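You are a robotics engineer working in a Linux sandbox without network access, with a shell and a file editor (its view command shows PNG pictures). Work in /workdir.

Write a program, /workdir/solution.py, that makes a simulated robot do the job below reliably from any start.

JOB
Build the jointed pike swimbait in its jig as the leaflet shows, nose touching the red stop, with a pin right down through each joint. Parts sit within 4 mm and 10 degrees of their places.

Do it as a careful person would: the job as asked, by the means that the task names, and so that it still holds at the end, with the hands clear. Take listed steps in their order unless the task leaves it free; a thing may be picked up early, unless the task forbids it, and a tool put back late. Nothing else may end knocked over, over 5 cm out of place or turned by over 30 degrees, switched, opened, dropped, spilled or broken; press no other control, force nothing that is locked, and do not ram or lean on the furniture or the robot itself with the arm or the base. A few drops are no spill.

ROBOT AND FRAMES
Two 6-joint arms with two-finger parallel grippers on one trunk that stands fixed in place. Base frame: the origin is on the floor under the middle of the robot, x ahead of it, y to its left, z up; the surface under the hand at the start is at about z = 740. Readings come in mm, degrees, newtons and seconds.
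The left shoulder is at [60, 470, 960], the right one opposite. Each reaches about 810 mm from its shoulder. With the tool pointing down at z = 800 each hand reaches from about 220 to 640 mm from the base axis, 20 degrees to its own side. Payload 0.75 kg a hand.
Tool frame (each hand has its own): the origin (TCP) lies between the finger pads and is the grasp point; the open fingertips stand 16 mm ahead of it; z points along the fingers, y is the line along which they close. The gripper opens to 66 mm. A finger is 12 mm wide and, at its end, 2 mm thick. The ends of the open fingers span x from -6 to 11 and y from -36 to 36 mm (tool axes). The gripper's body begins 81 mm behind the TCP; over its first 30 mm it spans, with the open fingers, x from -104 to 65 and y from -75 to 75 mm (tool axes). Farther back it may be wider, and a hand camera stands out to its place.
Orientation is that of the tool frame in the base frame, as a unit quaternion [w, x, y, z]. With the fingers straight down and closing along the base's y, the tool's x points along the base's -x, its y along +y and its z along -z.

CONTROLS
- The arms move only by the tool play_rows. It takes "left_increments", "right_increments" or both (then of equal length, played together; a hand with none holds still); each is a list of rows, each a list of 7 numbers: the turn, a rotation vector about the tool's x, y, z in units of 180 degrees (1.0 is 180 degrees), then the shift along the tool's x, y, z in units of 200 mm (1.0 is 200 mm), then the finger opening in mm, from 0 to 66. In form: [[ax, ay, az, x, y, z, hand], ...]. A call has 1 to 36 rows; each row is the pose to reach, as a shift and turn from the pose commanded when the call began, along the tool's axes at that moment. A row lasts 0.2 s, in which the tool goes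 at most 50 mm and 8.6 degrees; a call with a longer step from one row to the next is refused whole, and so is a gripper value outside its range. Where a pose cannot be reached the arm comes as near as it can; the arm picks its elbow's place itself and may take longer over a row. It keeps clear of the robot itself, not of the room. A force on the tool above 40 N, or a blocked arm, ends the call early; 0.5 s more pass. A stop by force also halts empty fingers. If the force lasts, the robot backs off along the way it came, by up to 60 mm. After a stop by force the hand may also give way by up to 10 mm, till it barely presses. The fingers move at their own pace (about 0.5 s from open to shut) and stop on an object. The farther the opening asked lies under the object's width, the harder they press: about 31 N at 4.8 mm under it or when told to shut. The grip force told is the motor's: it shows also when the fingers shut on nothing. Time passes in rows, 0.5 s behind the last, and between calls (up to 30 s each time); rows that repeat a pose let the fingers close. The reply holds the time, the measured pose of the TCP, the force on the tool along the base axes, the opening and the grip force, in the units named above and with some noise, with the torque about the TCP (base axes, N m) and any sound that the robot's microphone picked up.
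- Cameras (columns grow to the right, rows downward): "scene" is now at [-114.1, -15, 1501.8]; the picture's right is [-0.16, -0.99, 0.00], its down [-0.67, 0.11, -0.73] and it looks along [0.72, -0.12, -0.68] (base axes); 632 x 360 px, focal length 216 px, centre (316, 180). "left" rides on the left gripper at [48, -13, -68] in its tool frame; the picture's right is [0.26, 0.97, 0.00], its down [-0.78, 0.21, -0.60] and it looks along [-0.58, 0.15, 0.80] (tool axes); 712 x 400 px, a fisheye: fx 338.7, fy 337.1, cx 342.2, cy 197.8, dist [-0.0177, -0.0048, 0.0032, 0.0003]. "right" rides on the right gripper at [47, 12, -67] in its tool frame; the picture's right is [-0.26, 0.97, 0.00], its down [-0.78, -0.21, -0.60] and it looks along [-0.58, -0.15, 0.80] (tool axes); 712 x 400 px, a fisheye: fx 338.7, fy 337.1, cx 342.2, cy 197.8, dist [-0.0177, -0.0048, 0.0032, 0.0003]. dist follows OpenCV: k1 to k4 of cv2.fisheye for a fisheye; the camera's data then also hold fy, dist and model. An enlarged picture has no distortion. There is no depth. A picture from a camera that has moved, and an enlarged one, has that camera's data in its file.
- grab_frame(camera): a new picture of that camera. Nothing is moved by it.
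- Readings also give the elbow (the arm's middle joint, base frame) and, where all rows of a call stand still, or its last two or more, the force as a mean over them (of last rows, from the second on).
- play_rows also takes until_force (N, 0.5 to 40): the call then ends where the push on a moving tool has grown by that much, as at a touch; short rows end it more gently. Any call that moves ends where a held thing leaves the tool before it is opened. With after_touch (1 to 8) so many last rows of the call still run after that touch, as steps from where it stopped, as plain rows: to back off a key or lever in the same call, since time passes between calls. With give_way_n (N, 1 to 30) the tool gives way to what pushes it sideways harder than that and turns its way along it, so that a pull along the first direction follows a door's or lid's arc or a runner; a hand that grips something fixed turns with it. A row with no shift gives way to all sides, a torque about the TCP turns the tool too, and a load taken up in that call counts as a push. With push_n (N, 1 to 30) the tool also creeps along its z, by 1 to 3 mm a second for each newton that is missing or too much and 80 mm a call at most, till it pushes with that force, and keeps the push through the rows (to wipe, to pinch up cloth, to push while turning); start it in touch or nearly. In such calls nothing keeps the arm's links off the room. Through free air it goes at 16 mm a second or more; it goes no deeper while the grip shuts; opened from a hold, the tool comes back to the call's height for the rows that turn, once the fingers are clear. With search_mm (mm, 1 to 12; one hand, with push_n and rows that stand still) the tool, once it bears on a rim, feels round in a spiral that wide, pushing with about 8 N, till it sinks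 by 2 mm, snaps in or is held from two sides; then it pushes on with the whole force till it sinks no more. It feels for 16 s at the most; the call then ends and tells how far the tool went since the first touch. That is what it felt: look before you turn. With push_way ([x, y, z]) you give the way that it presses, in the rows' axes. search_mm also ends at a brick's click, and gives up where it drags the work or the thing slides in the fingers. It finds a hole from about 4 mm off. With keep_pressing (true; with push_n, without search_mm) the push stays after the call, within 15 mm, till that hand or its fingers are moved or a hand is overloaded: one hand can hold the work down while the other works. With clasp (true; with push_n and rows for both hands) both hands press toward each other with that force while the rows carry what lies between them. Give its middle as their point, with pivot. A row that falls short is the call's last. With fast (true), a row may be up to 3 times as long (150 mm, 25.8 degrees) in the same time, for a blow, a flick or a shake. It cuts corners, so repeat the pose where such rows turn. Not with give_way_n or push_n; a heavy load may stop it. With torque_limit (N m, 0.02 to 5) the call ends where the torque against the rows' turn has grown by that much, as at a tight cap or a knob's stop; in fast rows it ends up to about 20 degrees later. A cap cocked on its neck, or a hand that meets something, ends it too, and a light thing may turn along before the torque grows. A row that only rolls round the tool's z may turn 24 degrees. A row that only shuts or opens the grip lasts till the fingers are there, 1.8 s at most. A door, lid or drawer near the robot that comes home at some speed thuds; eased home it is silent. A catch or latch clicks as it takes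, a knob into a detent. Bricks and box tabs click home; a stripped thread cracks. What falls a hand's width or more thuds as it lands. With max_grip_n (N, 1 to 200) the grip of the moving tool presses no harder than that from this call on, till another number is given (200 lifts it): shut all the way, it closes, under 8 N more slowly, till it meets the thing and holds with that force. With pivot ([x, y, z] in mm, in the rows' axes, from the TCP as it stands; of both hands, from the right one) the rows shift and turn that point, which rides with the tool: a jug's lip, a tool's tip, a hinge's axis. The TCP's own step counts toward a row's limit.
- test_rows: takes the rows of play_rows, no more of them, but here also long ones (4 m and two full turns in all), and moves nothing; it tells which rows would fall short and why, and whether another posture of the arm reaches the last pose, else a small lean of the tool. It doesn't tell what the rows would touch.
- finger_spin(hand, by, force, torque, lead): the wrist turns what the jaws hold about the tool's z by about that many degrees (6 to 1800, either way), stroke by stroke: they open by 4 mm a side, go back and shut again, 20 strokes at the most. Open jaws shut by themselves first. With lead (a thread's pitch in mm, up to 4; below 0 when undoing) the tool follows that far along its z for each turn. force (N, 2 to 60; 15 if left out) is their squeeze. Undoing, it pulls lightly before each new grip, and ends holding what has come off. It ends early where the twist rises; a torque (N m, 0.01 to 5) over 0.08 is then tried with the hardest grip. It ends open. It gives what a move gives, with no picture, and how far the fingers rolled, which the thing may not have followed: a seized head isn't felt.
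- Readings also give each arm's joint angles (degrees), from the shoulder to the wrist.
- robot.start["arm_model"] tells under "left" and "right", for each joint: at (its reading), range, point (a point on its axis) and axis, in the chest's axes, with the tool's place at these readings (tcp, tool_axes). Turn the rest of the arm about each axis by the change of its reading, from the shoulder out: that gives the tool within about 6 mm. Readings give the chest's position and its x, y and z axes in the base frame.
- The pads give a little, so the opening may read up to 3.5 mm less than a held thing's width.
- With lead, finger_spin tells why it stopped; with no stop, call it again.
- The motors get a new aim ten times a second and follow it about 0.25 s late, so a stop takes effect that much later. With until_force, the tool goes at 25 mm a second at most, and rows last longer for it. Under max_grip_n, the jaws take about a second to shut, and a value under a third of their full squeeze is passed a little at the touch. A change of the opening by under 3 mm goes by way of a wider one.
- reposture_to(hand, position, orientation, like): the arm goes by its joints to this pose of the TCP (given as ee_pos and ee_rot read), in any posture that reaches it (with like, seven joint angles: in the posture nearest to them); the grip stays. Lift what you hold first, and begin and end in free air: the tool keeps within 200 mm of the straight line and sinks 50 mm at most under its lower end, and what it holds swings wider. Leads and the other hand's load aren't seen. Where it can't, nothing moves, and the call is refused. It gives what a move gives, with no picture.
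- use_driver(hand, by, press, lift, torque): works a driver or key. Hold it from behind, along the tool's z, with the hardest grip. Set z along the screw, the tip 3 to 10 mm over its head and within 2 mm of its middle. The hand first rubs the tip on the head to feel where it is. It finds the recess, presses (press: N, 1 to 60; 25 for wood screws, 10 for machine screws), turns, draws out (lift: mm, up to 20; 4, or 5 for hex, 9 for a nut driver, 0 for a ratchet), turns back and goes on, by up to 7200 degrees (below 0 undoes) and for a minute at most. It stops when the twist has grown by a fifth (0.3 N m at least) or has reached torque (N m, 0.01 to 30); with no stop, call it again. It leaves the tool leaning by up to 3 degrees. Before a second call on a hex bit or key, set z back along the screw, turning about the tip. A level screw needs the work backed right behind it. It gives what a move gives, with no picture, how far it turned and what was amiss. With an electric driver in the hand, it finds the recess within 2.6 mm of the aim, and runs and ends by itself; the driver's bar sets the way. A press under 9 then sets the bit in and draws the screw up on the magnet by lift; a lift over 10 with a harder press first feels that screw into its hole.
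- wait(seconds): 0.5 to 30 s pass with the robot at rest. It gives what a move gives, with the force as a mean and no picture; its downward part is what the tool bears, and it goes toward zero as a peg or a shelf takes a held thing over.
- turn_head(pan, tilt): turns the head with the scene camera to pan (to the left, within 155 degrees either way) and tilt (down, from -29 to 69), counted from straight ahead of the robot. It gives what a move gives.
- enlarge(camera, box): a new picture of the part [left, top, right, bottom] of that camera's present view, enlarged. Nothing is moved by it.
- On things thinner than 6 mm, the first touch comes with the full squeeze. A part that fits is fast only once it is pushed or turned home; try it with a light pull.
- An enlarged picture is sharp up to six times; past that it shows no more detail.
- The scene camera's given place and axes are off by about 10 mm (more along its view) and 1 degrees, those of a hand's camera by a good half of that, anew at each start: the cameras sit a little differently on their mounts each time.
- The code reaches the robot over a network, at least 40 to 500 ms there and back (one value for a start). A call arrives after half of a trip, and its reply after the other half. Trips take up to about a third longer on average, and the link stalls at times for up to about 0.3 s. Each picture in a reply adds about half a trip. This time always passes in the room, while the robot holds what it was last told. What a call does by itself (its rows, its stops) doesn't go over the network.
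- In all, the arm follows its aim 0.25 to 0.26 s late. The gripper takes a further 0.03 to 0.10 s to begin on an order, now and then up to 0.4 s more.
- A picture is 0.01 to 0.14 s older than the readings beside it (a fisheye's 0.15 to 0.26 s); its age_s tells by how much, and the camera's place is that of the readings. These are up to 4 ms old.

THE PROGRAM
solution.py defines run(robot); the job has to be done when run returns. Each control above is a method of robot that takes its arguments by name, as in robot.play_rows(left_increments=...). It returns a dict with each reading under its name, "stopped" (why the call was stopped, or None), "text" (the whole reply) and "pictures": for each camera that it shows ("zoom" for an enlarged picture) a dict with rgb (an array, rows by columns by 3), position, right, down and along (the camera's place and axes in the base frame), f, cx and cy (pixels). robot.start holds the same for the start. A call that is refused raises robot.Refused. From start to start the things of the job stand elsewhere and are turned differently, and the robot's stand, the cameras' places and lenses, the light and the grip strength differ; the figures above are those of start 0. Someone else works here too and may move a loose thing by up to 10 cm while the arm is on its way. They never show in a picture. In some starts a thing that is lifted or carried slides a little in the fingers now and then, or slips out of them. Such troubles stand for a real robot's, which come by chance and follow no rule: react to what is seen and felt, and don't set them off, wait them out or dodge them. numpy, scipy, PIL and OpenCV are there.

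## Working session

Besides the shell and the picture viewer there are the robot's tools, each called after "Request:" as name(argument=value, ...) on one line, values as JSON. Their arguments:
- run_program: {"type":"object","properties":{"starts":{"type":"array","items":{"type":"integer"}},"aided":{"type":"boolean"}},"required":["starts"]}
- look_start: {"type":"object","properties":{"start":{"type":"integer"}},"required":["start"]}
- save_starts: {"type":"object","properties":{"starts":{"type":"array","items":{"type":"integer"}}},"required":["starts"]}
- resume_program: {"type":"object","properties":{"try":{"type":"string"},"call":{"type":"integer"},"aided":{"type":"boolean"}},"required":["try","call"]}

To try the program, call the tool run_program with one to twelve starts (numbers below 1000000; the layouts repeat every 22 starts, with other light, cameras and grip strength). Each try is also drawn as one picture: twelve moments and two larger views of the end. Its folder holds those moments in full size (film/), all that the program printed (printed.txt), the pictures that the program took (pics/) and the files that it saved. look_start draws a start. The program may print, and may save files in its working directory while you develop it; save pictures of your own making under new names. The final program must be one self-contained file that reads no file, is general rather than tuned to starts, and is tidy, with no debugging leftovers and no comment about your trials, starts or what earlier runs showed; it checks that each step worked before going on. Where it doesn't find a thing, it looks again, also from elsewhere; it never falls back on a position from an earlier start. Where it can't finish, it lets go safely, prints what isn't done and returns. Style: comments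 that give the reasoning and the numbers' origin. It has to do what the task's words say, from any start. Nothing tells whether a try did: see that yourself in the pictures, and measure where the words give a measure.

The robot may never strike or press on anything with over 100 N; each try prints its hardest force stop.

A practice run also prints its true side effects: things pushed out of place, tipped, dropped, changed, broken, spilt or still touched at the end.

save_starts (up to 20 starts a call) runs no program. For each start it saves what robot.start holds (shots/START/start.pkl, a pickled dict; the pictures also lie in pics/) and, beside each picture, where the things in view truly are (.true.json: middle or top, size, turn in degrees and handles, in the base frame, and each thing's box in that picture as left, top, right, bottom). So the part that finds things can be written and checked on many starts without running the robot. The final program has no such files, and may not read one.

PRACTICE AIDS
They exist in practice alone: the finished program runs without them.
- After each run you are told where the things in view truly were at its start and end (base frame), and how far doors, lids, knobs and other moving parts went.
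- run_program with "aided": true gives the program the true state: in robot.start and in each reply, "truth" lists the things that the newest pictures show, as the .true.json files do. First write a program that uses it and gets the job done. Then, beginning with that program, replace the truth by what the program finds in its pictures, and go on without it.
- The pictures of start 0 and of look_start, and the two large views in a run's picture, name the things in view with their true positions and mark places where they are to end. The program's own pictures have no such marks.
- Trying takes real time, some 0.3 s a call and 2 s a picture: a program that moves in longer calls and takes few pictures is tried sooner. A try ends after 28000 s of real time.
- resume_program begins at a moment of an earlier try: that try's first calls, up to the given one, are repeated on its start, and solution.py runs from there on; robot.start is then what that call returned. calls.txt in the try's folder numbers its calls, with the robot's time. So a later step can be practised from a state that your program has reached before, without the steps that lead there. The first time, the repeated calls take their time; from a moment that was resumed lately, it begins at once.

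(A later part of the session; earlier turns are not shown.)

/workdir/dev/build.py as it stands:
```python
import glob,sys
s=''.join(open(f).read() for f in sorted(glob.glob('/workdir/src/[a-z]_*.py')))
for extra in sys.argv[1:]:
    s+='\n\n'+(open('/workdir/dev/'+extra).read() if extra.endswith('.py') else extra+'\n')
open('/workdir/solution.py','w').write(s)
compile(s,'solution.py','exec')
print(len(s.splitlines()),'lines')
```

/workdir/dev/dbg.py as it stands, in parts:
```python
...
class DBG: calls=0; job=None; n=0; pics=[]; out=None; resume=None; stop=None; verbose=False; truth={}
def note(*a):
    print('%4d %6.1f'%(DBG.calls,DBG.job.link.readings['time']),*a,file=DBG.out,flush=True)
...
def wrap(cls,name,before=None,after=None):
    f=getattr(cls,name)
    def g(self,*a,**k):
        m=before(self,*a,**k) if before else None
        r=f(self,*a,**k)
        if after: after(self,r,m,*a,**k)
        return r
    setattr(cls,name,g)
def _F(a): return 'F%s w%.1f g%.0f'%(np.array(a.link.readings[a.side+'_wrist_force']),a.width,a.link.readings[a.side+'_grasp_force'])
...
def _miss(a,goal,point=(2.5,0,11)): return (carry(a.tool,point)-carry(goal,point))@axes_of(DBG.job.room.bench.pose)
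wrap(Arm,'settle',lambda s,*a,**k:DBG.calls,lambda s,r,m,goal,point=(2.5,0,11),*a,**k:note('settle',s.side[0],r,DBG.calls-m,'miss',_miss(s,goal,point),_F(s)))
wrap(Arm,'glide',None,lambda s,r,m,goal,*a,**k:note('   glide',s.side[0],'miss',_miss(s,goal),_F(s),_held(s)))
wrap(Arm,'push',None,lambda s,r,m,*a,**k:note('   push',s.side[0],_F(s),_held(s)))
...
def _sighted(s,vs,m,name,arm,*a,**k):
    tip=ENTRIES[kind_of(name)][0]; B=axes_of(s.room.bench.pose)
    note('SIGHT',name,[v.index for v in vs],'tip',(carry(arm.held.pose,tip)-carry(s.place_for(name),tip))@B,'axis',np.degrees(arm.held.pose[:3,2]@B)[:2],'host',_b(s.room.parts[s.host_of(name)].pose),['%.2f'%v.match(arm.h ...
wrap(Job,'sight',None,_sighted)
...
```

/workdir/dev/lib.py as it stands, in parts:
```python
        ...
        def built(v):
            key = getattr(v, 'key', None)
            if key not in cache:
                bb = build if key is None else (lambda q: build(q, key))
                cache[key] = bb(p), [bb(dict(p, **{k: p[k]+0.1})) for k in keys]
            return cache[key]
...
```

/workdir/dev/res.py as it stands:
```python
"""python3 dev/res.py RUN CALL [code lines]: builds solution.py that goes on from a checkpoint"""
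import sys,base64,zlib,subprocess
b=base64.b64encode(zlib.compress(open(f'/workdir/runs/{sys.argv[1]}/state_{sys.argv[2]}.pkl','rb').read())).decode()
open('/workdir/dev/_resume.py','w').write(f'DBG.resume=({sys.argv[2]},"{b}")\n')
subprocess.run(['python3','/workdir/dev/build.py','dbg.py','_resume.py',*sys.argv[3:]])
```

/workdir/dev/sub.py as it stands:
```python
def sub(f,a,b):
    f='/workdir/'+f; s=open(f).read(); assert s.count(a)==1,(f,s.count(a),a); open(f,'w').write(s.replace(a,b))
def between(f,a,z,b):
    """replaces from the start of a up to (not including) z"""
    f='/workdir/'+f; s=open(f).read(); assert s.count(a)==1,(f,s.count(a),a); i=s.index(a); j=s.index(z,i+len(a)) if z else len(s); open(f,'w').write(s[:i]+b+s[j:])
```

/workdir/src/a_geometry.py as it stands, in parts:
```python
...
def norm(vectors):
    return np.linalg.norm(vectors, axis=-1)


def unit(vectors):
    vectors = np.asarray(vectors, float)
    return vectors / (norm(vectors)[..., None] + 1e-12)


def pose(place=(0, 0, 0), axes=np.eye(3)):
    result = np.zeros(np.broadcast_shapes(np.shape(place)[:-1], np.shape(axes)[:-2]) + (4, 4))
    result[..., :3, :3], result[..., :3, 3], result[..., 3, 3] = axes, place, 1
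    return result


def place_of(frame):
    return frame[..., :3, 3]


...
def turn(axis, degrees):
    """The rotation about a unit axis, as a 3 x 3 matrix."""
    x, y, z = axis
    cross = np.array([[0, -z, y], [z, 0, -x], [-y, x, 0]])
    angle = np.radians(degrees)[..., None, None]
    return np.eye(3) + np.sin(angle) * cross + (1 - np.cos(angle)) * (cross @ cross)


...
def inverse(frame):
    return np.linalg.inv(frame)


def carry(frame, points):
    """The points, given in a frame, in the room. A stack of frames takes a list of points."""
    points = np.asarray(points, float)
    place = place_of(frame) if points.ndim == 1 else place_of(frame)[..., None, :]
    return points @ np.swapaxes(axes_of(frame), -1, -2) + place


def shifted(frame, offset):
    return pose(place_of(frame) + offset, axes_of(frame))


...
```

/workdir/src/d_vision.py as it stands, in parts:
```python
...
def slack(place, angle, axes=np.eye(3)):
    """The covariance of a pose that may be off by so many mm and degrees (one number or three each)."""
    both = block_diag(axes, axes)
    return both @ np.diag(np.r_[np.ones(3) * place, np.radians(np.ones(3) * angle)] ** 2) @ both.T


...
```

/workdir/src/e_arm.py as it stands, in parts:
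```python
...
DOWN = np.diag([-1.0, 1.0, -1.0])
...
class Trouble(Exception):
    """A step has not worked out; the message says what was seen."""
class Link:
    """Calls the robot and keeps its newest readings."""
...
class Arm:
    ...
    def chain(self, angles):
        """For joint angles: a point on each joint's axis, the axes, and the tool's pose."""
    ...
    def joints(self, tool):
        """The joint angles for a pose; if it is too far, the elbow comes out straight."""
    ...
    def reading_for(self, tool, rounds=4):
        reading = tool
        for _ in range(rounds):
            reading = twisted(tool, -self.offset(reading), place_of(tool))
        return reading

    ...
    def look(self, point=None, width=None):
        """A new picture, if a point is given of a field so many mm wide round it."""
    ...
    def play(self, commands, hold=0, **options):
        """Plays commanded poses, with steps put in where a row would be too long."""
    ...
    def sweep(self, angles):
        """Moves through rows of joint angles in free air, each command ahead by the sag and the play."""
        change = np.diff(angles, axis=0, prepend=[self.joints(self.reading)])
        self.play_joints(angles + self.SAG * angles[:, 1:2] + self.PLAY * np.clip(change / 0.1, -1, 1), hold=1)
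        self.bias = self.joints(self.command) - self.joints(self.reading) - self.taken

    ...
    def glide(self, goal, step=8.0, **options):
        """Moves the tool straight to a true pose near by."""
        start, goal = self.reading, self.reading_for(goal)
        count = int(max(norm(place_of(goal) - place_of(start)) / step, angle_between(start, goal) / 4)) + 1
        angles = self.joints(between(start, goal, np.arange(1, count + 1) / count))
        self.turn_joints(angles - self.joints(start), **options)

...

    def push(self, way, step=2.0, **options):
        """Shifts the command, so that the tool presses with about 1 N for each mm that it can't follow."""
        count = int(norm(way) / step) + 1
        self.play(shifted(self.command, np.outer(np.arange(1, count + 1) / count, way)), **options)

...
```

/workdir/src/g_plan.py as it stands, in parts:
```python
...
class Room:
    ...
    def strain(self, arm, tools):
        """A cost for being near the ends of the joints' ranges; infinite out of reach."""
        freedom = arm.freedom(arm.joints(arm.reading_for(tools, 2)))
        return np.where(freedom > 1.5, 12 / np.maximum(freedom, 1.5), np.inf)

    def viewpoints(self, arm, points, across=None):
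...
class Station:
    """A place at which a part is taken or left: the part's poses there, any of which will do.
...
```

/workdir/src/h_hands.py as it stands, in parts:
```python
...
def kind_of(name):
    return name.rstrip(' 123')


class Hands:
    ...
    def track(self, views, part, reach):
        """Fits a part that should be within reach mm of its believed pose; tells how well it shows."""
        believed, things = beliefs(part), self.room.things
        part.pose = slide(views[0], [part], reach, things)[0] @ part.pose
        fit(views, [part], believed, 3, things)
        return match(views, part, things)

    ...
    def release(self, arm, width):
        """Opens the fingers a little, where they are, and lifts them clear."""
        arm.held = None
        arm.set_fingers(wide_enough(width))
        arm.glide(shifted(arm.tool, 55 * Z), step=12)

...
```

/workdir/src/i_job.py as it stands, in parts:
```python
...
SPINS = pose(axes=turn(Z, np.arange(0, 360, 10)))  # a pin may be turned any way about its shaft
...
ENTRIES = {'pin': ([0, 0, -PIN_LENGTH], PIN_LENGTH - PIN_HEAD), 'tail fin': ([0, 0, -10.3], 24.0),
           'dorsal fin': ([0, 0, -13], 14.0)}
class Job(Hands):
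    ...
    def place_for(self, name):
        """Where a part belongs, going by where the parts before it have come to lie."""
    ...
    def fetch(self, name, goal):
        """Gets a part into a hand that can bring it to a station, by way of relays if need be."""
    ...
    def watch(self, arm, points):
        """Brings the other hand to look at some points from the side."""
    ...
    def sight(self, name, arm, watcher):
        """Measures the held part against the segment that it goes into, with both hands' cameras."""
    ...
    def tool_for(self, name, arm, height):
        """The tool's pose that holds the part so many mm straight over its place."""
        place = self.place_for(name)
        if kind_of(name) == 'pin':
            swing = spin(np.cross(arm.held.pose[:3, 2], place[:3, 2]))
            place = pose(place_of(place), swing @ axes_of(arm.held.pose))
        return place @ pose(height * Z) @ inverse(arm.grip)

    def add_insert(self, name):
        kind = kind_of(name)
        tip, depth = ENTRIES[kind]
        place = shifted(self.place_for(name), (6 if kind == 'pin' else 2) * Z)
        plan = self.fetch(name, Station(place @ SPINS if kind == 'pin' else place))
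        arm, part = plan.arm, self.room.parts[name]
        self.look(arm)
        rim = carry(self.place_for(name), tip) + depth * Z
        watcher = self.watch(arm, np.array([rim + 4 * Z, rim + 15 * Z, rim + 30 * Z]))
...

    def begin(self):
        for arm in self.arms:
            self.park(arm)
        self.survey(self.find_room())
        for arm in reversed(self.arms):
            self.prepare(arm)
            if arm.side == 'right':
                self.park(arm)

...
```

```bash
cd /workdir && cat > dev/x8.py <<'EOF'
import pickle
np.set_printoptions(precision=1,suppress=True,linewidth=220,sign=' ',floatmode='fixed')
def run(robot):
    link=Link(robot); out=open('log.txt','w')
    arms=[Arm(link,s) for s in ('left','right')]
    def go(arm,T):
        a,b=arm.joints(arm.reading),arm.joints(T); arm.sweep(a+np.linspace(0,1,13)[1:,None]*(b-a))
    for arm in arms: go(arm,pose([330,540*arm.outward,1000],DOWN))
    arm=arms[1]
    for y,tilt,roll in ((107,45,10),(107,60,10),(10,45,10),(10,30,-20)):
        p=np.array([484,y,890.]); h=np.degrees(np.arctan2(*(p-arm.shoulder)[1::-1]))
        T=pose(p,turn(Z,h+roll)@turn(Y,-tilt)@DOWN); tip=carry(inverse(T),p+T[:3,2]*12-39*Z); B=turn(Z,h)
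        for name,pre in (('A out',[-4,10,0]),('B none',[0,0,0]),('C in',[4,10,0])):
            go(arm,shifted(T,[15,-20,60])); go(arm,shifted(T,30*Z)); q=arm.joints(T)
            C=shifted(arm.command,-30*Z); E=[];G=[]
            for k in range(7):
                top=shifted(C,B@pre+22*Z)
                arm.play([shifted(top,0*Z),top,*(shifted(C,B@np.array(pre)*a+z*Z) for a,z in ((0.6,16),(0.2,10),(0,5),(0,2),(0,0)))])
                e=(carry(arm.reading,tip)-carry(T,tip)); E.append(e@B)
                arm.play([shifted(C,-z*Z) for z in (1.5,3,4.5,6)]); G.append((carry(arm.reading,tip)-carry(T,tip)-e)@B)
                C=shifted(C,-e*(1 if k<3 else 0))
            print(y,tilt,q.round()[1:5],name,file=out)
            for M in (E,G): print('   ',' '.join(str(e) for e in M),file=out,flush=True)
EOF
python3 dev/build.py x8.py
```

```text
1680 lines
```

Request:
run_program(starts=[0], aided=true)

```text
start 0: the program ran to its end; ended at 400 s after 194 calls; force stops 0; side effects: none; picture: runs/019_start0/film.png
truly, at the start (base frame, mm): pike head middle [379.0, 300.0, 761.0], turned -109.0 degrees; pike chest segment middle [467.0, 223.0, 773.0], turned -5.0 degrees; pike belly segment middle [389.0, 1.0, 762.0], turned -178.0 degrees; pike tail segment middle [585.0, 369.0, 772.0], turned 75.0 degrees; hinge pin middle [559.0, -139.0, 772.0], turned -90.0 degrees; hinge pin middle [559.0, -209.0, 772.0], turned -90.0 degrees; tail fin middle [600.0, 72.0, 774.0], turned -90.0 degrees; dorsal fin middle [600.0, -22.0, 779.0], turned -90.0 degrees; swimbait jig middle [485.0, 47.0, 771.0], turned -90.0 degrees; swimbait board middle [530.0, 50.0, 756.0], turned -90.0 degrees; black lead middle [521.0, -415.0, 742.0]
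truly, at the end (base frame, mm): pike head middle [379.0, 300.0, 761.0], turned -109.0 degrees; pike chest segment middle [467.0, 223.0, 773.0], turned -5.0 degrees; pike belly segment middle [389.0, 1.0, 762.0], turned -178.0 degrees; pike tail segment middle [585.0, 369.0, 772.0], turned 75.0 degrees; hinge pin middle [559.0, -139.0, 772.0], turned -90.0 degrees; hinge pin middle [559.0, -174.0, 772.0], turned -90.0 degrees; hinge pin middle [559.0, -209.0, 772.0], turned -90.0 degrees; tail fin middle [600.0, 72.0, 774.0], turned -90.0 degrees; dorsal fin middle [600.0, -22.0, 779.0], turned -90.0 degrees; swimbait jig middle [485.0, 47.0, 771.0], turned -90.0 degrees; swimbait board middle [530.0, 50.0, 756.0], turned -90.0 degrees; swimbait leaflet middle [762.0, 103.0, 873.0], turned -90.0 degrees; yellow lead middle [520.0, 515.0, 742.0]; black lead middle [521.0, 600.0, 742.0]; yellow plug middle [648.0, 535.0, 747.0], turned -90.0 degrees; black plug middle [646.0, 580.0, 747.0], turned -90.0 degrees
```

```bash
cd /workdir && cat runs/019_start0/log.txt
```

```text
107 45 [ 56.0  43.0  15.0  37.0] A out
    [ 1.3  6.8  2.3] [-1.3  0.5 -1.8] [ 0.2 -0.9  0.7] [-0.5  0.6  1.1] [ 0.6  0.2  1.6] [-0.9 -0.0 -1.5] [-1.3  0.8 -3.2]
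    [ 0.7  0.1 -5.2] [ 1.4 -0.3 -4.1] [ 0.1  0.3 -7.5] [ 1.5 -0.5 -4.4] [ 0.5  0.1 -4.8] [ 2.0 -0.2 -1.5] [ 2.2 -0.3 -0.4]
107 45 [ 56.0  43.0  15.0  37.0] B none
    [ 0.9 -1.1  0.3] [-0.1 -0.5 -3.6] [ 1.5  1.0  3.5] [-1.6  2.1 -4.7] [-2.2  2.3 -1.9] [-1.3  2.5 -3.5] [-1.1  2.6 -1.1]
    [ 1.0  0.0 -1.9] [ 0.9  0.3 -1.3] [-0.1  0.0 -4.0] [-0.0 -0.3 -3.2] [ 0.5  0.1 -2.7] [-1.4 -0.4 -5.2] [-0.0  0.1 -3.4]
107 45 [ 56.0  43.0  15.0  37.0] C in
    [ 1.6  7.0 -0.1] [-0.8 -0.5 -6.9] [-1.5  0.4 -4.5] [ 1.2  0.3  5.7] [ 1.4 -0.3  7.1] [ 0.2  0.9  4.5] [ 0.6  0.5  5.0]
    [ 1.0 -0.3 -1.0] [ 0.3  0.0 -2.8] [ 1.5 -0.3 -0.1] [-0.8 -0.3 -4.9] [ 0.5 -0.0 -3.1] [ 1.6 -0.2  0.6] [ 0.5 -0.5 -2.7]
107 60 [ 51.0  62.0  55.0  14.0] A out
    [-1.8  7.4  0.1] [ 0.8 -1.0 -1.1] [ 0.2  0.3  2.6] [ 1.5  0.1  0.7] [-0.3  2.0 -1.9] [ 0.8  1.2 -0.5] [ 0.6  0.9  0.4]
    [ 1.8 -0.5 -2.4] [ 0.9  0.0 -4.2] [ 0.8 -0.2 -5.8] [ 1.9 -0.4 -2.2] [ 0.5 -1.6 -5.2] [ 1.0 -0.3 -4.6] [ 0.7 -0.3 -4.8]
107 60 [ 51.0  62.0  55.0  14.0] B none
    [ 2.5 -1.5  8.4] [ 1.5  0.3 -0.9] [-1.2  1.0 -2.1] [-1.5  1.6 -1.4] [-1.6  2.1 -1.5] [-0.1  1.8  0.2] [ 0.8  2.1  1.5]
    [ -0.5   0.2 -10.1] [-0.4  0.8 -6.6] [ 0.1  0.2 -3.8] [ 0.9 -0.1 -4.6] [ 1.4 -0.1 -3.1] [ 0.5  0.2 -5.3] [ 0.1  0.1 -5.5]
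107 60 [ 51.0  62.0  55.0  14.0] C in
    [ 2.5  6.7  7.4] [-0.0 -0.5 -3.8] [-0.4  1.3 -5.4] [-0.4 -0.5  1.9] [ 0.3 -0.4  1.7] [-1.2 -0.7 -1.0] [-0.3 -0.1  1.2]
    [-0.4 -0.4 -7.1] [ 0.1 -0.7 -4.2] [ 0.1 -0.2 -1.0] [ 1.2 -0.4 -0.2] [ 0.6 -0.0  0.2] [ 0.6 -0.6  0.5] [ 1.3 -0.5  0.8]
10 45 [ 38.0  78.0  25.0  22.0] A out
    [-2.4  7.1 -2.1] [-1.7 -0.3 -2.1] [ 0.7 -0.4  1.5] [-0.7 -0.3 -0.6] [ 0.6  0.1 -0.5] [ 1.6 -0.0  2.2] [ 0.3  0.5 -1.1]
    [ 1.6 -0.1 -3.7] [ 0.9 -0.1 -6.2] [ 0.8 -0.1 -6.0] [ 0.7 -0.1 -6.4] [ 2.1 -0.7 -2.9] [ 0.6 -0.5 -6.7] [ 1.8 -0.4 -4.0]
10 45 [ 38.0  78.0  25.0  22.0] B none
    [-0.7 -1.2 -1.3] [ 1.0  0.1  2.2] [-1.3  1.1 -1.5] [ 1.0  1.0 -0.1] [ 0.3  1.3 -0.1] [ 0.2  1.2  1.1] [ 0.4  1.4  1.0]
    [ 1.0  0.3 -4.3] [-0.7  0.7 -7.4] [ 0.6 -0.2 -5.6] [-0.1  0.0 -5.0] [ 0.1 -0.1 -6.1] [ 0.4  0.1 -6.3] [ 0.1 -0.3 -6.0]
10 45 [ 38.0  78.0  25.0  22.0] C in
    [ 0.6  6.3  0.9] [-1.1  0.3 -5.3] [-0.4  0.5 -0.4] [-1.3 -0.6 -1.1] [-0.1 -0.1  0.3] [-0.8  0.3 -1.6] [-0.5 -0.6 -0.8]
    [-0.9  0.1 -6.2] [ 0.9  0.1 -0.9] [ 0.8 -1.0 -1.2] [ 1.6 -0.4 -0.4] [ 1.5 -0.3 -1.0] [ 0.8 -0.3 -1.3] [ 0.8 -0.7 -0.4]
10 30 [ 45.0  57.0 -15.0  50.0] A out
    [ 0.2  5.5  0.7] [-0.4 -0.3 -0.2] [ 1.4  1.4  1.4] [-0.1  0.9 -0.7] [-0.5  0.5 -1.2] [-1.1 -0.6 -1.3] [-0.2  0.2 -0.5]
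    [ 1.2 -0.2 -4.9] [ 0.4 -0.2 -5.6] [ 0.3 -0.1 -6.7] [-0.1 -0.8 -5.1] [ 0.6 -0.4 -4.9] [-0.1 -0.1 -7.2] [-0.2 -0.6 -5.5]
10 30 [ 45.0  57.0 -15.0  50.0] B none
    [ 0.9 -0.2  1.8] [-0.6  0.7 -3.2] [-1.5  0.9 -2.2] [ 1.7  1.5  4.2] [ 0.5  1.5  0.3] [ 2.2  1.8  3.9] [ 0.7  1.7  0.3]
    [-0.2 -0.3 -6.3] [ 0.1  0.3 -2.9] [ 1.5  0.3 -0.8] [ 0.1 -0.1 -4.9] [ 1.1  0.1 -1.2] [-0.9 -0.3 -5.0] [ 1.0  0.0 -1.6]
10 30 [ 45.0  57.0 -15.0  50.0] C in
    [ 0.6  6.9  1.7] [-1.8  0.1 -7.7] [ 0.5 -0.6  0.8] [-0.9  0.0 -1.9] [ 0.5  0.1 -0.0] [-0.0  0.9 -0.0] [ 0.3  0.8 -0.0]
    [ 0.2  0.1 -6.1] [ 1.3 -0.4 -1.7] [ 1.1 -0.4 -2.1] [ 1.6 -0.5 -1.2] [ 0.6 -0.1 -2.2] [ 1.1 -0.4 -2.7] [ 1.1 -0.2 -2.2]
```

```bash
cd /workdir && cat > dev/x8.py <<'EOF'
import pickle
np.set_printoptions(precision=1,suppress=True,linewidth=220,sign=' ',floatmode='fixed')
def run(robot):
    link=Link(robot); out=open('log.txt','w')
    arms=[Arm(link,s) for s in ('left','right')]
    def go(arm,T):
        a,b=arm.joints(arm.reading),arm.joints(T); arm.sweep(a+np.linspace(0,1,13)[1:,None]*(b-a))
    for arm in arms: go(arm,pose([330,540*arm.outward,1000],DOWN))
    arm=arms[1]
    for y,tilt,roll in ((107,48,10),(10,35,-20)):
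        p=np.array([484,y,890.]); h=np.degrees(np.arctan2(*(p-arm.shoulder)[1::-1]))
        T=pose(p,turn(Z,h+roll)@turn(Y,-tilt)@DOWN); tip=carry(inverse(T),p+T[:3,2]*12-39*Z); B=turn(Z,h)
        for name,pre,path in (('A fast',[-5,12,0],((1,40),(1,40),(0.5,28),(0,16),(0,6),(0,0))),
                              ('B slow',[-5,12,0],((1,40),(1,40),(0.5,28),(0,16),(0,12),(0,9),(0,6),(0,4),(0,2),(0,0))),
                              ('C slant',[-8,14,0],((1,40),(1,40),(0.7,28),(0.4,16),(0.25,10),(0.15,6),(0.07,3),(0,0))),
                              ('D in',[10,12,0],((1,40),(1,40),(0.5,28),(0,16),(0,12),(0,9),(0,6),(0,4),(0,2),(0,0)))):
            go(arm,shifted(T,[15,-20,60])); go(arm,shifted(T,30*Z)); q=arm.joints(T)
            C=shifted(arm.command,-30*Z); E=[];G=[];Q=[]
            for k in range(9):
                arm.play([shifted(C,B@np.array(pre)*a+z*Z) for a,z in path])
                e=(carry(arm.reading,tip)-carry(T,tip)); E.append(e@B); Q.append(link.readings['right_joint angles'])
                arm.play([shifted(C,-z*Z) for z in (1.5,3,4.5,6)]); G.append((carry(arm.reading,tip)-carry(T,tip)-e)@B)
                C=shifted(C,-e*(1 if k<1 else 0))
            print(y,tilt,q.round()[1:5],name,'sd',np.std(E[1:],0),'plunge',np.mean(G[1:],0),np.std(G[1:],0),'q sd*10',10*np.std(Q[1:],0),file=out)
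            for M in (E,G): print('   ',' '.join(str(e) for e in M[1:]),file=out,flush=True)
EOF
python3 dev/build.py x8.py
```

```text
1682 lines
```

Request:
run_program(starts=[0], aided=true)

```text
start 0: the program ran to its end; ended at 357 s after 162 calls; force stops 0; side effects: none; picture: runs/020_start0/film.png
truly, at the start (base frame, mm): pike head middle [379.0, 300.0, 761.0], turned -109.0 degrees; pike chest segment middle [467.0, 223.0, 773.0], turned -5.0 degrees; pike belly segment middle [389.0, 1.0, 762.0], turned -178.0 degrees; pike tail segment middle [585.0, 369.0, 772.0], turned 75.0 degrees; hinge pin middle [559.0, -139.0, 772.0], turned -90.0 degrees; hinge pin middle [559.0, -209.0, 772.0], turned -90.0 degrees; tail fin middle [600.0, 72.0, 774.0], turned -90.0 degrees; dorsal fin middle [600.0, -22.0, 779.0], turned -90.0 degrees; swimbait jig middle [485.0, 47.0, 771.0], turned -90.0 degrees; swimbait board middle [530.0, 50.0, 756.0], turned -90.0 degrees; black lead middle [521.0, -415.0, 742.0]
truly, at the end (base frame, mm): pike head middle [379.0, 300.0, 761.0], turned -109.0 degrees; pike chest segment middle [467.0, 223.0, 773.0], turned -5.0 degrees; pike belly segment middle [389.0, 1.0, 762.0], turned -178.0 degrees; pike tail segment middle [585.0, 369.0, 772.0], turned 75.0 degrees; hinge pin middle [559.0, -139.0, 772.0], turned -90.0 degrees; hinge pin middle [559.0, -174.0, 772.0], turned -90.0 degrees; hinge pin middle [559.0, -209.0, 772.0], turned -90.0 degrees; tail fin middle [600.0, 72.0, 774.0], turned -90.0 degrees; dorsal fin middle [600.0, -22.0, 779.0], turned -90.0 degrees; swimbait jig middle [485.0, 47.0, 771.0], turned -90.0 degrees; swimbait board middle [530.0, 50.0, 756.0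], turned -90.0 degrees; swimbait leaflet middle [762.0, 103.0, 873.0], turned -90.0 degrees; yellow lead middle [520.0, 515.0, 742.0]; black lead middle [521.0, 600.0, 742.0]; yellow plug middle [648.0, 535.0, 747.0], turned -90.0 degrees; black plug middle [646.0, 580.0, 747.0], turned -90.0 degrees
```

```bash
cd /workdir && cat runs/020_start0/log.txt
```

```text
107 48 [ 54.0  48.0  18.0  32.0] A fast sd [ 0.5  0.4  1.4] plunge [ 0.8 -0.1 -5.1] [ 0.5  0.2  1.5] q sd*10 [ 0.3  1.5  0.0  2.5  0.9  1.7  0.9]
    [-0.1 -1.1  0.7] [-0.2 -1.2  1.2] [-1.0 -0.8  2.4] [-0.9 -1.0 -0.7] [-0.4 -1.1  0.6] [-1.3 -0.8 -0.9] [-1.8 -0.1 -2.4] [-0.4 -0.3  0.9]
    [ 0.4 -0.1 -5.8] [ 0.0  0.0 -6.1] [ 0.6 -0.2 -7.7] [ 1.5 -0.2 -3.1] [ 0.9 -0.3 -4.9] [ 1.6 -0.3 -2.8] [ 0.5  0.4 -4.9] [ 0.8 -0.3 -5.8]
107 48 [ 54.0  48.0  18.0  32.0] B slow sd [ 1.2  0.5  2.0] plunge [ 0.7 -0.0 -4.7] [ 1.0  0.2  2.1] q sd*10 [ 0.5  1.3  0.0  2.9  1.3  1.5  1.6]
    [-2.3 -2.0 -5.5] [-3.5 -0.6 -4.8] [-1.4 -0.5 -2.2] [-0.4 -1.4 -0.9] [-1.4 -0.9 -0.8] [ 0.2 -2.0 -0.6] [-0.6 -1.0 -0.9] [-3.0 -1.5 -5.1]
    [ 1.9 -0.1 -0.9] [ 1.7  0.0 -4.4] [-0.4 -0.2 -5.5] [-0.9 -0.3 -7.9] [ 0.6 -0.0 -6.3] [ 0.3  0.4 -4.6] [ 0.0 -0.1 -5.5] [ 2.0 -0.0 -2.3]
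107 48 [ 54.0  48.0  18.0  32.0] C slant sd [ 0.3  0.6  0.6] plunge [ 1.8 -0.8 -3.2] [ 0.7  0.3  1.9] q sd*10 [ 0.7  1.0  0.0  1.1  0.6  0.9  0.9]
    [-0.1  1.0 -0.4] [ 0.0 -0.0 -1.0] [-0.1 -0.6 -0.2] [-0.1  0.6 -0.2] [ 0.3  0.6  1.1] [ 0.0  0.8  0.7] [ 0.6 -0.4  0.0] [ 0.5  0.2 -0.7]
    [ 1.2 -0.8 -5.4] [ 2.7 -0.7 -0.4] [ 2.8 -0.5 -1.7] [ 1.4 -0.6 -3.8] [ 0.9 -1.2 -6.3] [ 2.3 -1.4 -3.9] [ 1.7 -0.7 -2.9] [ 1.7 -0.6 -1.6]
107 48 [ 54.0  48.0  18.0  32.0] D in sd [ 0.7  0.7  1.7] plunge [ 0.7 -0.1 -1.2] [ 0.8  0.2  2.0] q sd*10 [ 0.7  1.5  0.0  2.8  0.9  1.6  0.9]
    [-0.0  1.9 -1.4] [-1.6  0.0 -4.4] [ 0.2 -0.2 -2.9] [ 0.4 -0.5  0.9] [-1.0  0.2 -3.8] [-1.3  0.5 -2.9] [-0.5  0.5 -3.9] [-0.3  0.2 -4.0]
    [ 0.1 -0.2 -2.9] [ 1.8 -0.1  1.4] [-0.7  0.3 -4.7] [ 0.0 -0.2 -2.9] [ 0.9 -0.1 -0.6] [ 1.5 -0.4  0.6] [ 1.4 -0.1  0.6] [ 0.5 -0.2 -1.0]
10 35 [ 43.0  64.0 -20.0  43.0] A fast sd [ 0.5  0.8  0.6] plunge [ 0.3 -0.1 -6.0] [ 0.6  0.3  1.1] q sd*10 [ 0.5  1.3  0.0  2.5  2.5  1.8  2.2]
    [-0.5 -1.6 -0.4] [ 0.5  0.5  1.0] [-1.1 -0.1  0.0] [-0.3  1.1 -1.1] [-0.4  0.7  0.1] [-0.6  0.1 -0.2] [-0.2  0.6  0.8] [-1.4 -0.3  0.6]
    [ 0.5 -0.3 -4.9] [-1.0 -0.4 -6.7] [ 0.8  0.3 -7.6] [ 0.4 -0.1 -4.5] [ 0.6 -0.0 -4.7] [ 1.0 -0.1 -6.2] [-0.2 -0.6 -7.2] [ 0.3  0.1 -6.0]
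10 35 [ 43.0  64.0 -20.0  43.0] B slow sd [ 0.4  0.7  0.5] plunge [ 0.1 -0.2 -6.9] [ 0.5  0.2  0.8] q sd*10 [ 0.7  0.9  0.0  2.0  0.8  1.1  1.1]
    [-0.5 -0.5 -0.1] [-0.0 -0.1  0.5] [ 0.3 -0.4  0.3] [ 0.7  1.1 -0.2] [ 0.2  0.5  0.2] [-0.6 -1.2 -0.3] [ 0.4  0.2  0.2] [-0.2 -0.6 -1.2]
    [ 0.7  0.1 -6.6] [ 0.3 -0.6 -6.7] [-0.9 -0.0 -9.0] [ 0.3 -0.2 -6.6] [ 0.3 -0.3 -6.6] [ 0.4 -0.3 -6.7] [-0.1  0.1 -6.3] [-0.3 -0.3 -6.3]
10 35 [ 43.0  64.0 -20.0  43.0] C slant sd [ 1.0  0.4  1.5] plunge [ 1.4 -0.3 -5.1] [ 0.8  0.3  1.3] q sd*10 [ 0.3  1.2  0.0  1.8  0.4  0.9  1.1]
    [-0.9  0.8 -0.6] [-0.2 -0.0  0.0] [ 0.8 -0.1  2.6] [-2.1 -0.2 -2.4] [-0.8  0.4  0.2] [ 0.9 -0.0  1.8] [ 0.3 -0.5  1.1] [ 0.8  0.0  0.7]
    [ 1.7 -0.8 -4.4] [ 1.5 -0.5 -5.3] [ 0.3  0.1 -6.8] [ 3.1 -0.3 -2.3] [ 1.8 -0.5 -5.4] [ 0.8 -0.3 -6.3] [ 0.8 -0.1 -5.3] [ 0.8 -0.2 -5.3]
10 35 [ 43.0  64.0 -20.0  43.0] D in sd [ 0.6  0.8  1.1] plunge [ 1.4 -0.0 -0.5] [ 0.3  0.2  0.6] q sd*10 [ 0.8  0.9  0.0  2.2  0.6  1.9  0.8]
    [-1.4  0.1 -5.9] [-1.3 -0.3 -4.5] [-2.2 -2.3 -4.6] [-0.8 -0.2 -3.7] [-1.8  0.3 -5.4] [-1.0  0.2 -4.4] [-2.4 -0.6 -7.0] [-0.8 -0.3 -3.5]
    [ 1.4  0.1 -1.4] [ 1.3 -0.1 -0.2] [ 1.7 -0.0 -0.5] [ 1.3  0.3 -1.0] [ 1.6 -0.2 -0.1] [ 1.4  0.0 -0.1] [ 1.7  0.0  0.6] [ 0.9 -0.3 -1.2]
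```

```bash
cd /workdir
python3 - <<'EOF'
exec(open('/workdir/dev/sub.py').read())
sub('src/e_arm.py',"""    def push(self, way""","""    def land(self, goal, point, within, tries=8):
        \"\"\"Comes down on a pose, ready to go on downward, and goes round again till a point of the tool
        is near enough. The slant takes every joint across its play; it lies where nothing can be touched.\"\"\"
        reading = self.reading_for(goal)
        outward = unit((place_of(goal) - self.shoulder) * [1, 1, 0])
        slant = 12 * np.cross(Z, outward) - 5 * outward
        path = np.outer([0, 1, 1, 0.5, 0, 0, 0], slant) + np.outer([28, 40, 40, 28, 16, 6, 0], Z)
        angles = self.joints(reading)
        if self.freedom(angles) < -3:
            raise Trouble(f'the {self.side} arm does not reach')
        taken = np.clip(angles - self.joints(shifted(reading, path[1])), -self.PLAY, self.PLAY)
        command = self.chain(angles + self.bias + taken)[2]
        for attempt in range(tries):
            self.play([shifted(self.command, 22 * Z), *shifted(command, path + (0 if attempt else 3) * Z)])
            miss = carry(goal, point) - carry(self.tool, point)
            if norm(miss[:2]) < within and -3.5 < miss[2] < 3:
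                return True
            command = shifted(self.command, miss * (0.6 if attempt else 1))
        return False

    def push(self, way""")
between('src/i_job.py',"    def add_insert(self, name):","    def begin(self):",'''    def tip_of(self, name):
        """Where the leading point of a pin or fin is, from the middle of its hole's mouth."""
        tip, depth = ENTRIES[kind_of(name)]
        return carry(self.room.parts[name].pose, tip) - carry(self.place_for(name) @ pose(depth * Z), tip)

    def add_insert(self, name):
        kind = kind_of(name)
        tip, depth = ENTRIES[kind]
        place = shifted(self.place_for(name), (6 if kind == 'pin' else 2) * Z)
        plan = self.fetch(name, Station(place @ SPINS if kind == 'pin' else place))
        arm, part = plan.arm, self.room.parts[name]
        self.look(arm)
        arm.glide(self.tool_for(name, arm, depth + 15))
        mouth = carry(self.place_for(name), tip) + depth * Z
        watcher = self.watch(arm, mouth + np.outer([4, 15, 30], Z))
        self.sight(name, arm, watcher)
        arm.glide(self.tool_for(name, arm, depth + 10))
        self.sight(name, arm, watcher)
        for _ in range(8):
            arm.land(self.tool_for(name, arm, depth + 4), carry(arm.grip, tip), 0.8)
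            self.sight(name, arm, watcher)
            if norm(self.tip_of(name)[:2]) > 1.0:
                continue
            arm.push(-(self.tip_of(name)[2] + 7) * Z)
            self.sight(name, arm, watcher)
            if self.tip_of(name)[2] < -2:
                break
        else:
            raise Trouble(f"the {name} doesn't find its hole")
        for height in [*np.arange(depth - 12, 4, -6), 4 if kind == 'pin' else 0]:
            arm.glide(self.tool_for(name, arm, height), step=2)
        self.sight(name, arm, watcher)
        self.release(arm, plan.width)
        part.pose, part.doubt = self.place_for(name), slack([0.5, 0.5, 5], 3)
        self.track([self.look(watcher, part.centre, 95)], part, 6)
        self.built.append(name)

''')
sub('src/g_plan.py',"""        freedom = arm.freedom(arm.joints(arm.reading_for(tools, 2)))
        return np.where(freedom > 1.5, 12 / np.maximum(freedom, 1.5), np.inf)
""","""        angles = arm.joints(arm.reading_for(tools, 2))
        freedom = arm.freedom(angles)
        stretch = (55 / np.maximum(angles[..., 2], 20)) ** 3  # a stretched arm lands less exactly
        return np.where(freedom > 1.5, 12 / np.maximum(freedom, 1.5) + stretch, np.inf)
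""")
sub('dev/dbg.py',"wrap(Arm,'glide'","wrap(Arm,'land',lambda s,*a,**k:DBG.calls,lambda s,r,m,goal,point,*a,**k:note('land',s.side[0],r,DBG.calls-m,'miss',_miss(s,goal,point),_F(s)))\nwrap(Arm,'glide'")
sub('dev/dbg.py',"'tip',(carry(arm.held.pose,tip)-carry(s.place_for(name),tip))@B","'tip',s.tip_of(name)@B")
EOF
python3 dev/res.py 016_start0 91
```

```text
1779 lines
```

Request:
resume_program(try="016_start0", call=91, aided=true)

```text
start 0: the program ran to its end; ended at 475 s after 197 calls; force stops 0; side effects: pk belly is still touched; pk pin2 is still touched; picture: runs/021_start0/film.png
truly, at the start (base frame, mm): pike head middle [379.0, 300.0, 761.0], turned -109.0 degrees; pike chest segment middle [467.0, 223.0, 773.0], turned -5.0 degrees; pike belly segment middle [389.0, 1.0, 762.0], turned -178.0 degrees; pike tail segment middle [585.0, 369.0, 772.0], turned 75.0 degrees; hinge pin middle [559.0, -139.0, 772.0], turned -90.0 degrees; hinge pin middle [559.0, -209.0, 772.0], turned -90.0 degrees; tail fin middle [600.0, 72.0, 774.0], turned -90.0 degrees; dorsal fin middle [600.0, -22.0, 779.0], turned -90.0 degrees; swimbait jig middle [485.0, 47.0, 771.0], turned -90.0 degrees; swimbait board middle [530.0, 50.0, 756.0], turned -90.0 degrees; black lead middle [521.0, -415.0, 742.0]
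truly, at the end (base frame, mm): pike head middle [487.0, 139.0, 790.0], turned -90.0 degrees; pike chest segment middle [486.0, 83.0, 791.0], turned -90.0 degrees; pike belly segment middle [487.0, 36.0, 791.0], turned -89.0 degrees; pike tail segment middle [488.0, -9.0, 790.0], turned -87.0 degrees; hinge pin middle [487.0, 108.0, 794.0], turned -11.0 degrees; hinge pin middle [486.0, 59.0, 794.0], turned -9.0 degrees; hinge pin middle [488.0, 15.0, 802.0], turned -80.0 degrees; tail fin middle [600.0, 72.0, 774.0], turned -90.0 degrees; dorsal fin middle [600.0, -22.0, 779.0], turned -90.0 degrees; swimbait jig middle [485.0, 48.0, 771.0], turned -90.0 degrees; swimbait board middle [530.0, 50.0, 756.0], turned -90.0 degrees; swimbait leaflet middle [762.0, 103.0, 873.0], turned -90.0 degrees; black lead middle [521.0, -415.0, 742.0]
    r=f(self,*a,**k)
  File "solution.py", line 1669, in step
    self.add_insert(name)
    ~~~~~~~~~~~~~~~^^^^^^
  File "solution.py", line 1650, in add_insert
    self.sight(name, arm, watcher)
    ~~~~~~~~~~^^^^^^^^^^^^^^^^^^^^
  File "solution.py", line 1717, in g
    r=f(self,*a,**k)
  File "solution.py", line 1603, in sight
    self.measure_grip(arm, views)
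    ~~~~~~~~~~~~~~~~~^^^^^^^^^^^^
  File "solution.py", line 1438, in measure_grip
    raise Trouble(f"the part in the {arm.side} hand isn't where it should be")
<run_path>.Trouble: the part in the right hand isn't where it should be
```

```bash
cd /workdir && cat > dev/lg.sh <<'EOF'
#!/bin/bash
# dev/lg.sh RUN from to [extra grep -v pattern]
awk -v a=$2 -v b=$3 '($1+0>=a && $1+0<=b) || $1+0==0' /workdir/runs/$1/log.txt | grep -v "align pic\|^    \+[a-z~^]\|^  File\|${4:-zzzz}" | cut -c1-${W:-175}
EOF
chmod +x dev/lg.sh; dev/lg.sh 021_start0 0 160 "track pin"
```

```text
  91  169.8 === CHECKPOINT pin 1
  91  169.8 take pin 1 right grasp 2 tilt 50>50 to [68.5 -1.3 52.7] r[ 0.2  0.3 -0.2]
  92  174.0 travel r [317.3  67.2  85.4] r[-97.5  97.5  45.5] miss [-1.7 -1.4  0.3] q [ 46.  38.  89. -71.  33.  97.] F[-2.2 -3.6  1.2] w66.2 g0
  95  176.5    glide r miss [-3.3  0.5  2.2] F[-1.4 -2.2  2.2] w22.9 g0 
  96  177.4 settle r True 2 miss [ 1.  -0.5 -1.6] F[ 0.5 -0.5  1.2] w22.9 g0
  97  178.7    glide r miss [0.7 0.1 0.2] F[-2.6 -2.2  2.3] w22.9 g0 
  97  178.7 settle r True 1 miss [0.7 0.1 0.2] F[-2.6 -2.2  2.3] w22.9 g0
  98  179.7    glide r miss [1.  0.2 0.5] F[-2.4 -3.   0.9] w22.9 g0 
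  98  179.7 settle r True 1 miss [1.  0.2 0.5] F[-2.4 -3.   0.9] w22.9 g0
  99  181.0 fingers r F[-3.5 -3.7  2.4] w6.3 g31
 100  182.8    glide r miss [ 1.  -0.5 -1.8] F[ 3.4  3.5 -3.5] w6.3 g31  held [317.2  75.   42.9] r[-3.6 -0.1 -0.1]
 101  184.1    glide r miss [-1.3  0.3  0.4] F[ 0.3  0.6 -3. ] w6.3 g31  held [315.   75.7  83. ] r[-3.4 -0.   0.4]
 103  192.1 travel r [ 76.3  -2.7 111.6] r[-158.4   14.1   74.4] miss [-1.2  1.9  2.2] q [ 48.  57.  45.  38.  38. -56.] F[-6.1 -6.4  0.9] w6.3 g31
 105  193.8    glide r miss [ 1.7 -0.3 -3.6] F[ 6.2  5.4 -2.6] w6.3 g31  held [70.5 -1.7 94. ] r[-0.1  0.  80.1]
 110  201.1 SIGHT pin 1 [4, 5] tip [ 0.1  1.2 14.8] axis [ 5.4 -0.1] host [ 1.  -1.5  0.6] r[-0.4  0.5 -0.1] ['0.68', '0.83']
 111  204.3    glide r miss [-1.3 -1.   2. ] F[-5.8 -5.9  0.4] w6.3 g31  held [67.6 -2.  94.5] r[ 0.5  0.6 80.2]
 113  204.3 SIGHT pin 1 [6, 7] tip [-0.7 -0.6 12.1] axis [0.5 0.2] host [ 0.9 -1.5  0.6] r[-0.3  0.6 -0. ] ['0.62', '0.85']
 115  210.3 land r True 2 miss [0.3 0.3 0.8] F[-4.5 -3.9  1.7] w6.3 g31
 117  210.3 SIGHT pin 1 [8, 9] tip [-0.4  0.2  4.7] axis [ 2.5 -0.5] host [ 0.9 -1.5  0.6] r[-0.3  0.6 -0. ] ['0.72', '0.84']
 118  213.6    push r F[-0.7 -1.1  1.4] w6.3 g31  held [69.9  2.1 79.2] r[ 2.8  1.7 80.3]
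 120  213.6 SIGHT pin 1 [10, 11] tip [-0.7  4.1 -3.2] axis [ 4.2 -1.2] host [1.1 0.9 0.5] r[-0.2  0.4 -1.9] ['0.82', '0.82']
 121  216.8    glide r miss [-0.3  2.2  1.4] F[-6.  -7.6  1.4] w6.3 g31  held [68.3  1.1 71.9] r[ 0.3  0.6 80.2]
 122  218.5    glide r miss [-2.1  2.   5. ] F[4.4 2.2 6.5] w6.3 g31  held [66.5  0.9 69.5] r[ 0.8  1.2 79.6]
 123  220.4    glide r miss [-2.5  1.  10.4] F[3.3 0.9 9.7] w6.3 g31  held [66.1 -0.1 68.9] r[ 1.4  0.4 80. ]
 124  223.0    glide r miss [-3.7  2.1 15.8] F[-3.6 -3.4 13.9] w6.3 g31  held [64.8  0.9 68.3] r[ 1.7  1.1 79.9]
 125  225.7    glide r miss [-3.   3.4 16.8] F[-1.3 -1.5 14.9] w6.3 g31  held [65.5  2.2 67.3] r[ 1.5  1.3 79. ]
 127  225.7 SIGHT pin 1 [12, 13] tip [  0.8  -0.6 -13.1] axis [-5.6  3.9] host [ 0.7 -1.6  0.4] r[-1.1  0.7  1. ] ['0.68', '0.88']
 128  228.4 fingers r F[1.8 1.5 8.4] w23.3 g1
 129  230.3    glide r miss [  4.   -4.3 -19.4] F[-0.2  0.1 -3.5] w23.3 g0 
 130  230.3 === CHECKPOINT belly
 130  230.3 take belly right grasp 3 tilt 29>30 to [133.3   2.2   0. ] r[0. 0. 0.]
 133  242.8 travel r [ 175.7 -104.2   56.8] r[-108.9 -112.7  -28.1] miss [ 0.8  0.8 -0.5] q [  66.   44.   72.  -34.   53. -101.] F[ 3.6  6.5 -1.4] w66.1 g0
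 134  242.8 track belly pics [15] 0.62 [173.9 -67.7 -29. ] r[ -0.7   0.3 -87.8] moved [-0.9  0.2 -0.3  0.6 -0.7  0.3]
 135  245.1    glide r miss [-1.1  0.3  1.4] F[-0.2 -1.1  0.9] w42.9 g0 
 135  245.1 settle r True 1 miss [-1.1  0.3  1.4] F[-0.2 -1.1  0.9] w42.9 g0
 136  246.4    glide r miss [ 2.4 -2.3 -2.8] F[-1.8 -3.4  1.5] w42.9 g0 
 138  248.3 settle r True 3 miss [ 1.3  0.6 -1.3] F[0.6 1.5 1.3] w42.9 g0
 145  255.0 settle r True 7 miss [-0.6 -0.6 -1.1] F[-2.1 -3.5  0.5] w42.9 g0
 146  256.4 fingers r F[ 0.7  1.2 -0.1] w25.8 g31
 147  258.1    glide r miss [ 2.6 -1.2 -0.6] F[ 3.1  6.4 -3. ] w25.8 g31  held [176.7 -68.4  -6.7] r[ -0.2   0.1 -87.8]
 148  259.5    glide r miss [-0.2 -0.8  0.6] F[ 0.9 -0.7 -2.9] w25.8 g31  held [173.7 -67.8  32.8] r[ -0.1   0.7 -87.8]
 150  269.0 travel r [170.9   2.2  82.3] r[   0. -150.   -0.] miss [-2.4 -0.5  2.9] q [ 43.  54.  49.  24.  58. 121.] F[-4.5 -4.4  0.2] w25.8 g31
 151  269.0 track belly pics [16] 0.75 [127.8   1.3  58.6] r[-0.8  2.1  1.5] moved [-0.  -0.3 -0.1  0.9  0.4  1.1]
 152  271.5    glide r miss [ 2.7  0.3 -1.2] F[0.2 0.2 0.7] w25.8 g31  held [136.    2.8  14.6] r[ 0.1 -0.2 -0.5]
 153  272.5 settle r True 2 miss [ 1.2  1.3 -1.3] F[-5.1 -5.8  0.5] w25.8 g31
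 154  272.5 track belly pics [17] 0.73 [134.3   3.2  14.3] r[-0.1 -0.2 -0.7] moved [-0.1 -0.  -0.1 -0.   0.4 -0.2]
 154  272.5 settle r True 0 miss [1.  0.7 0.4] F[-5.1 -5.8  0.5] w25.8 g31
 155  274.2    glide r miss [-1.1 -0.1  0.5] F[-5.8 -6.   1.2] w25.8 g31  held [132.1   2.1   3.5] r[-0.1  0.1 -0.1]
<run_path>.Trouble: the part in the right hand isn't where it should be
```

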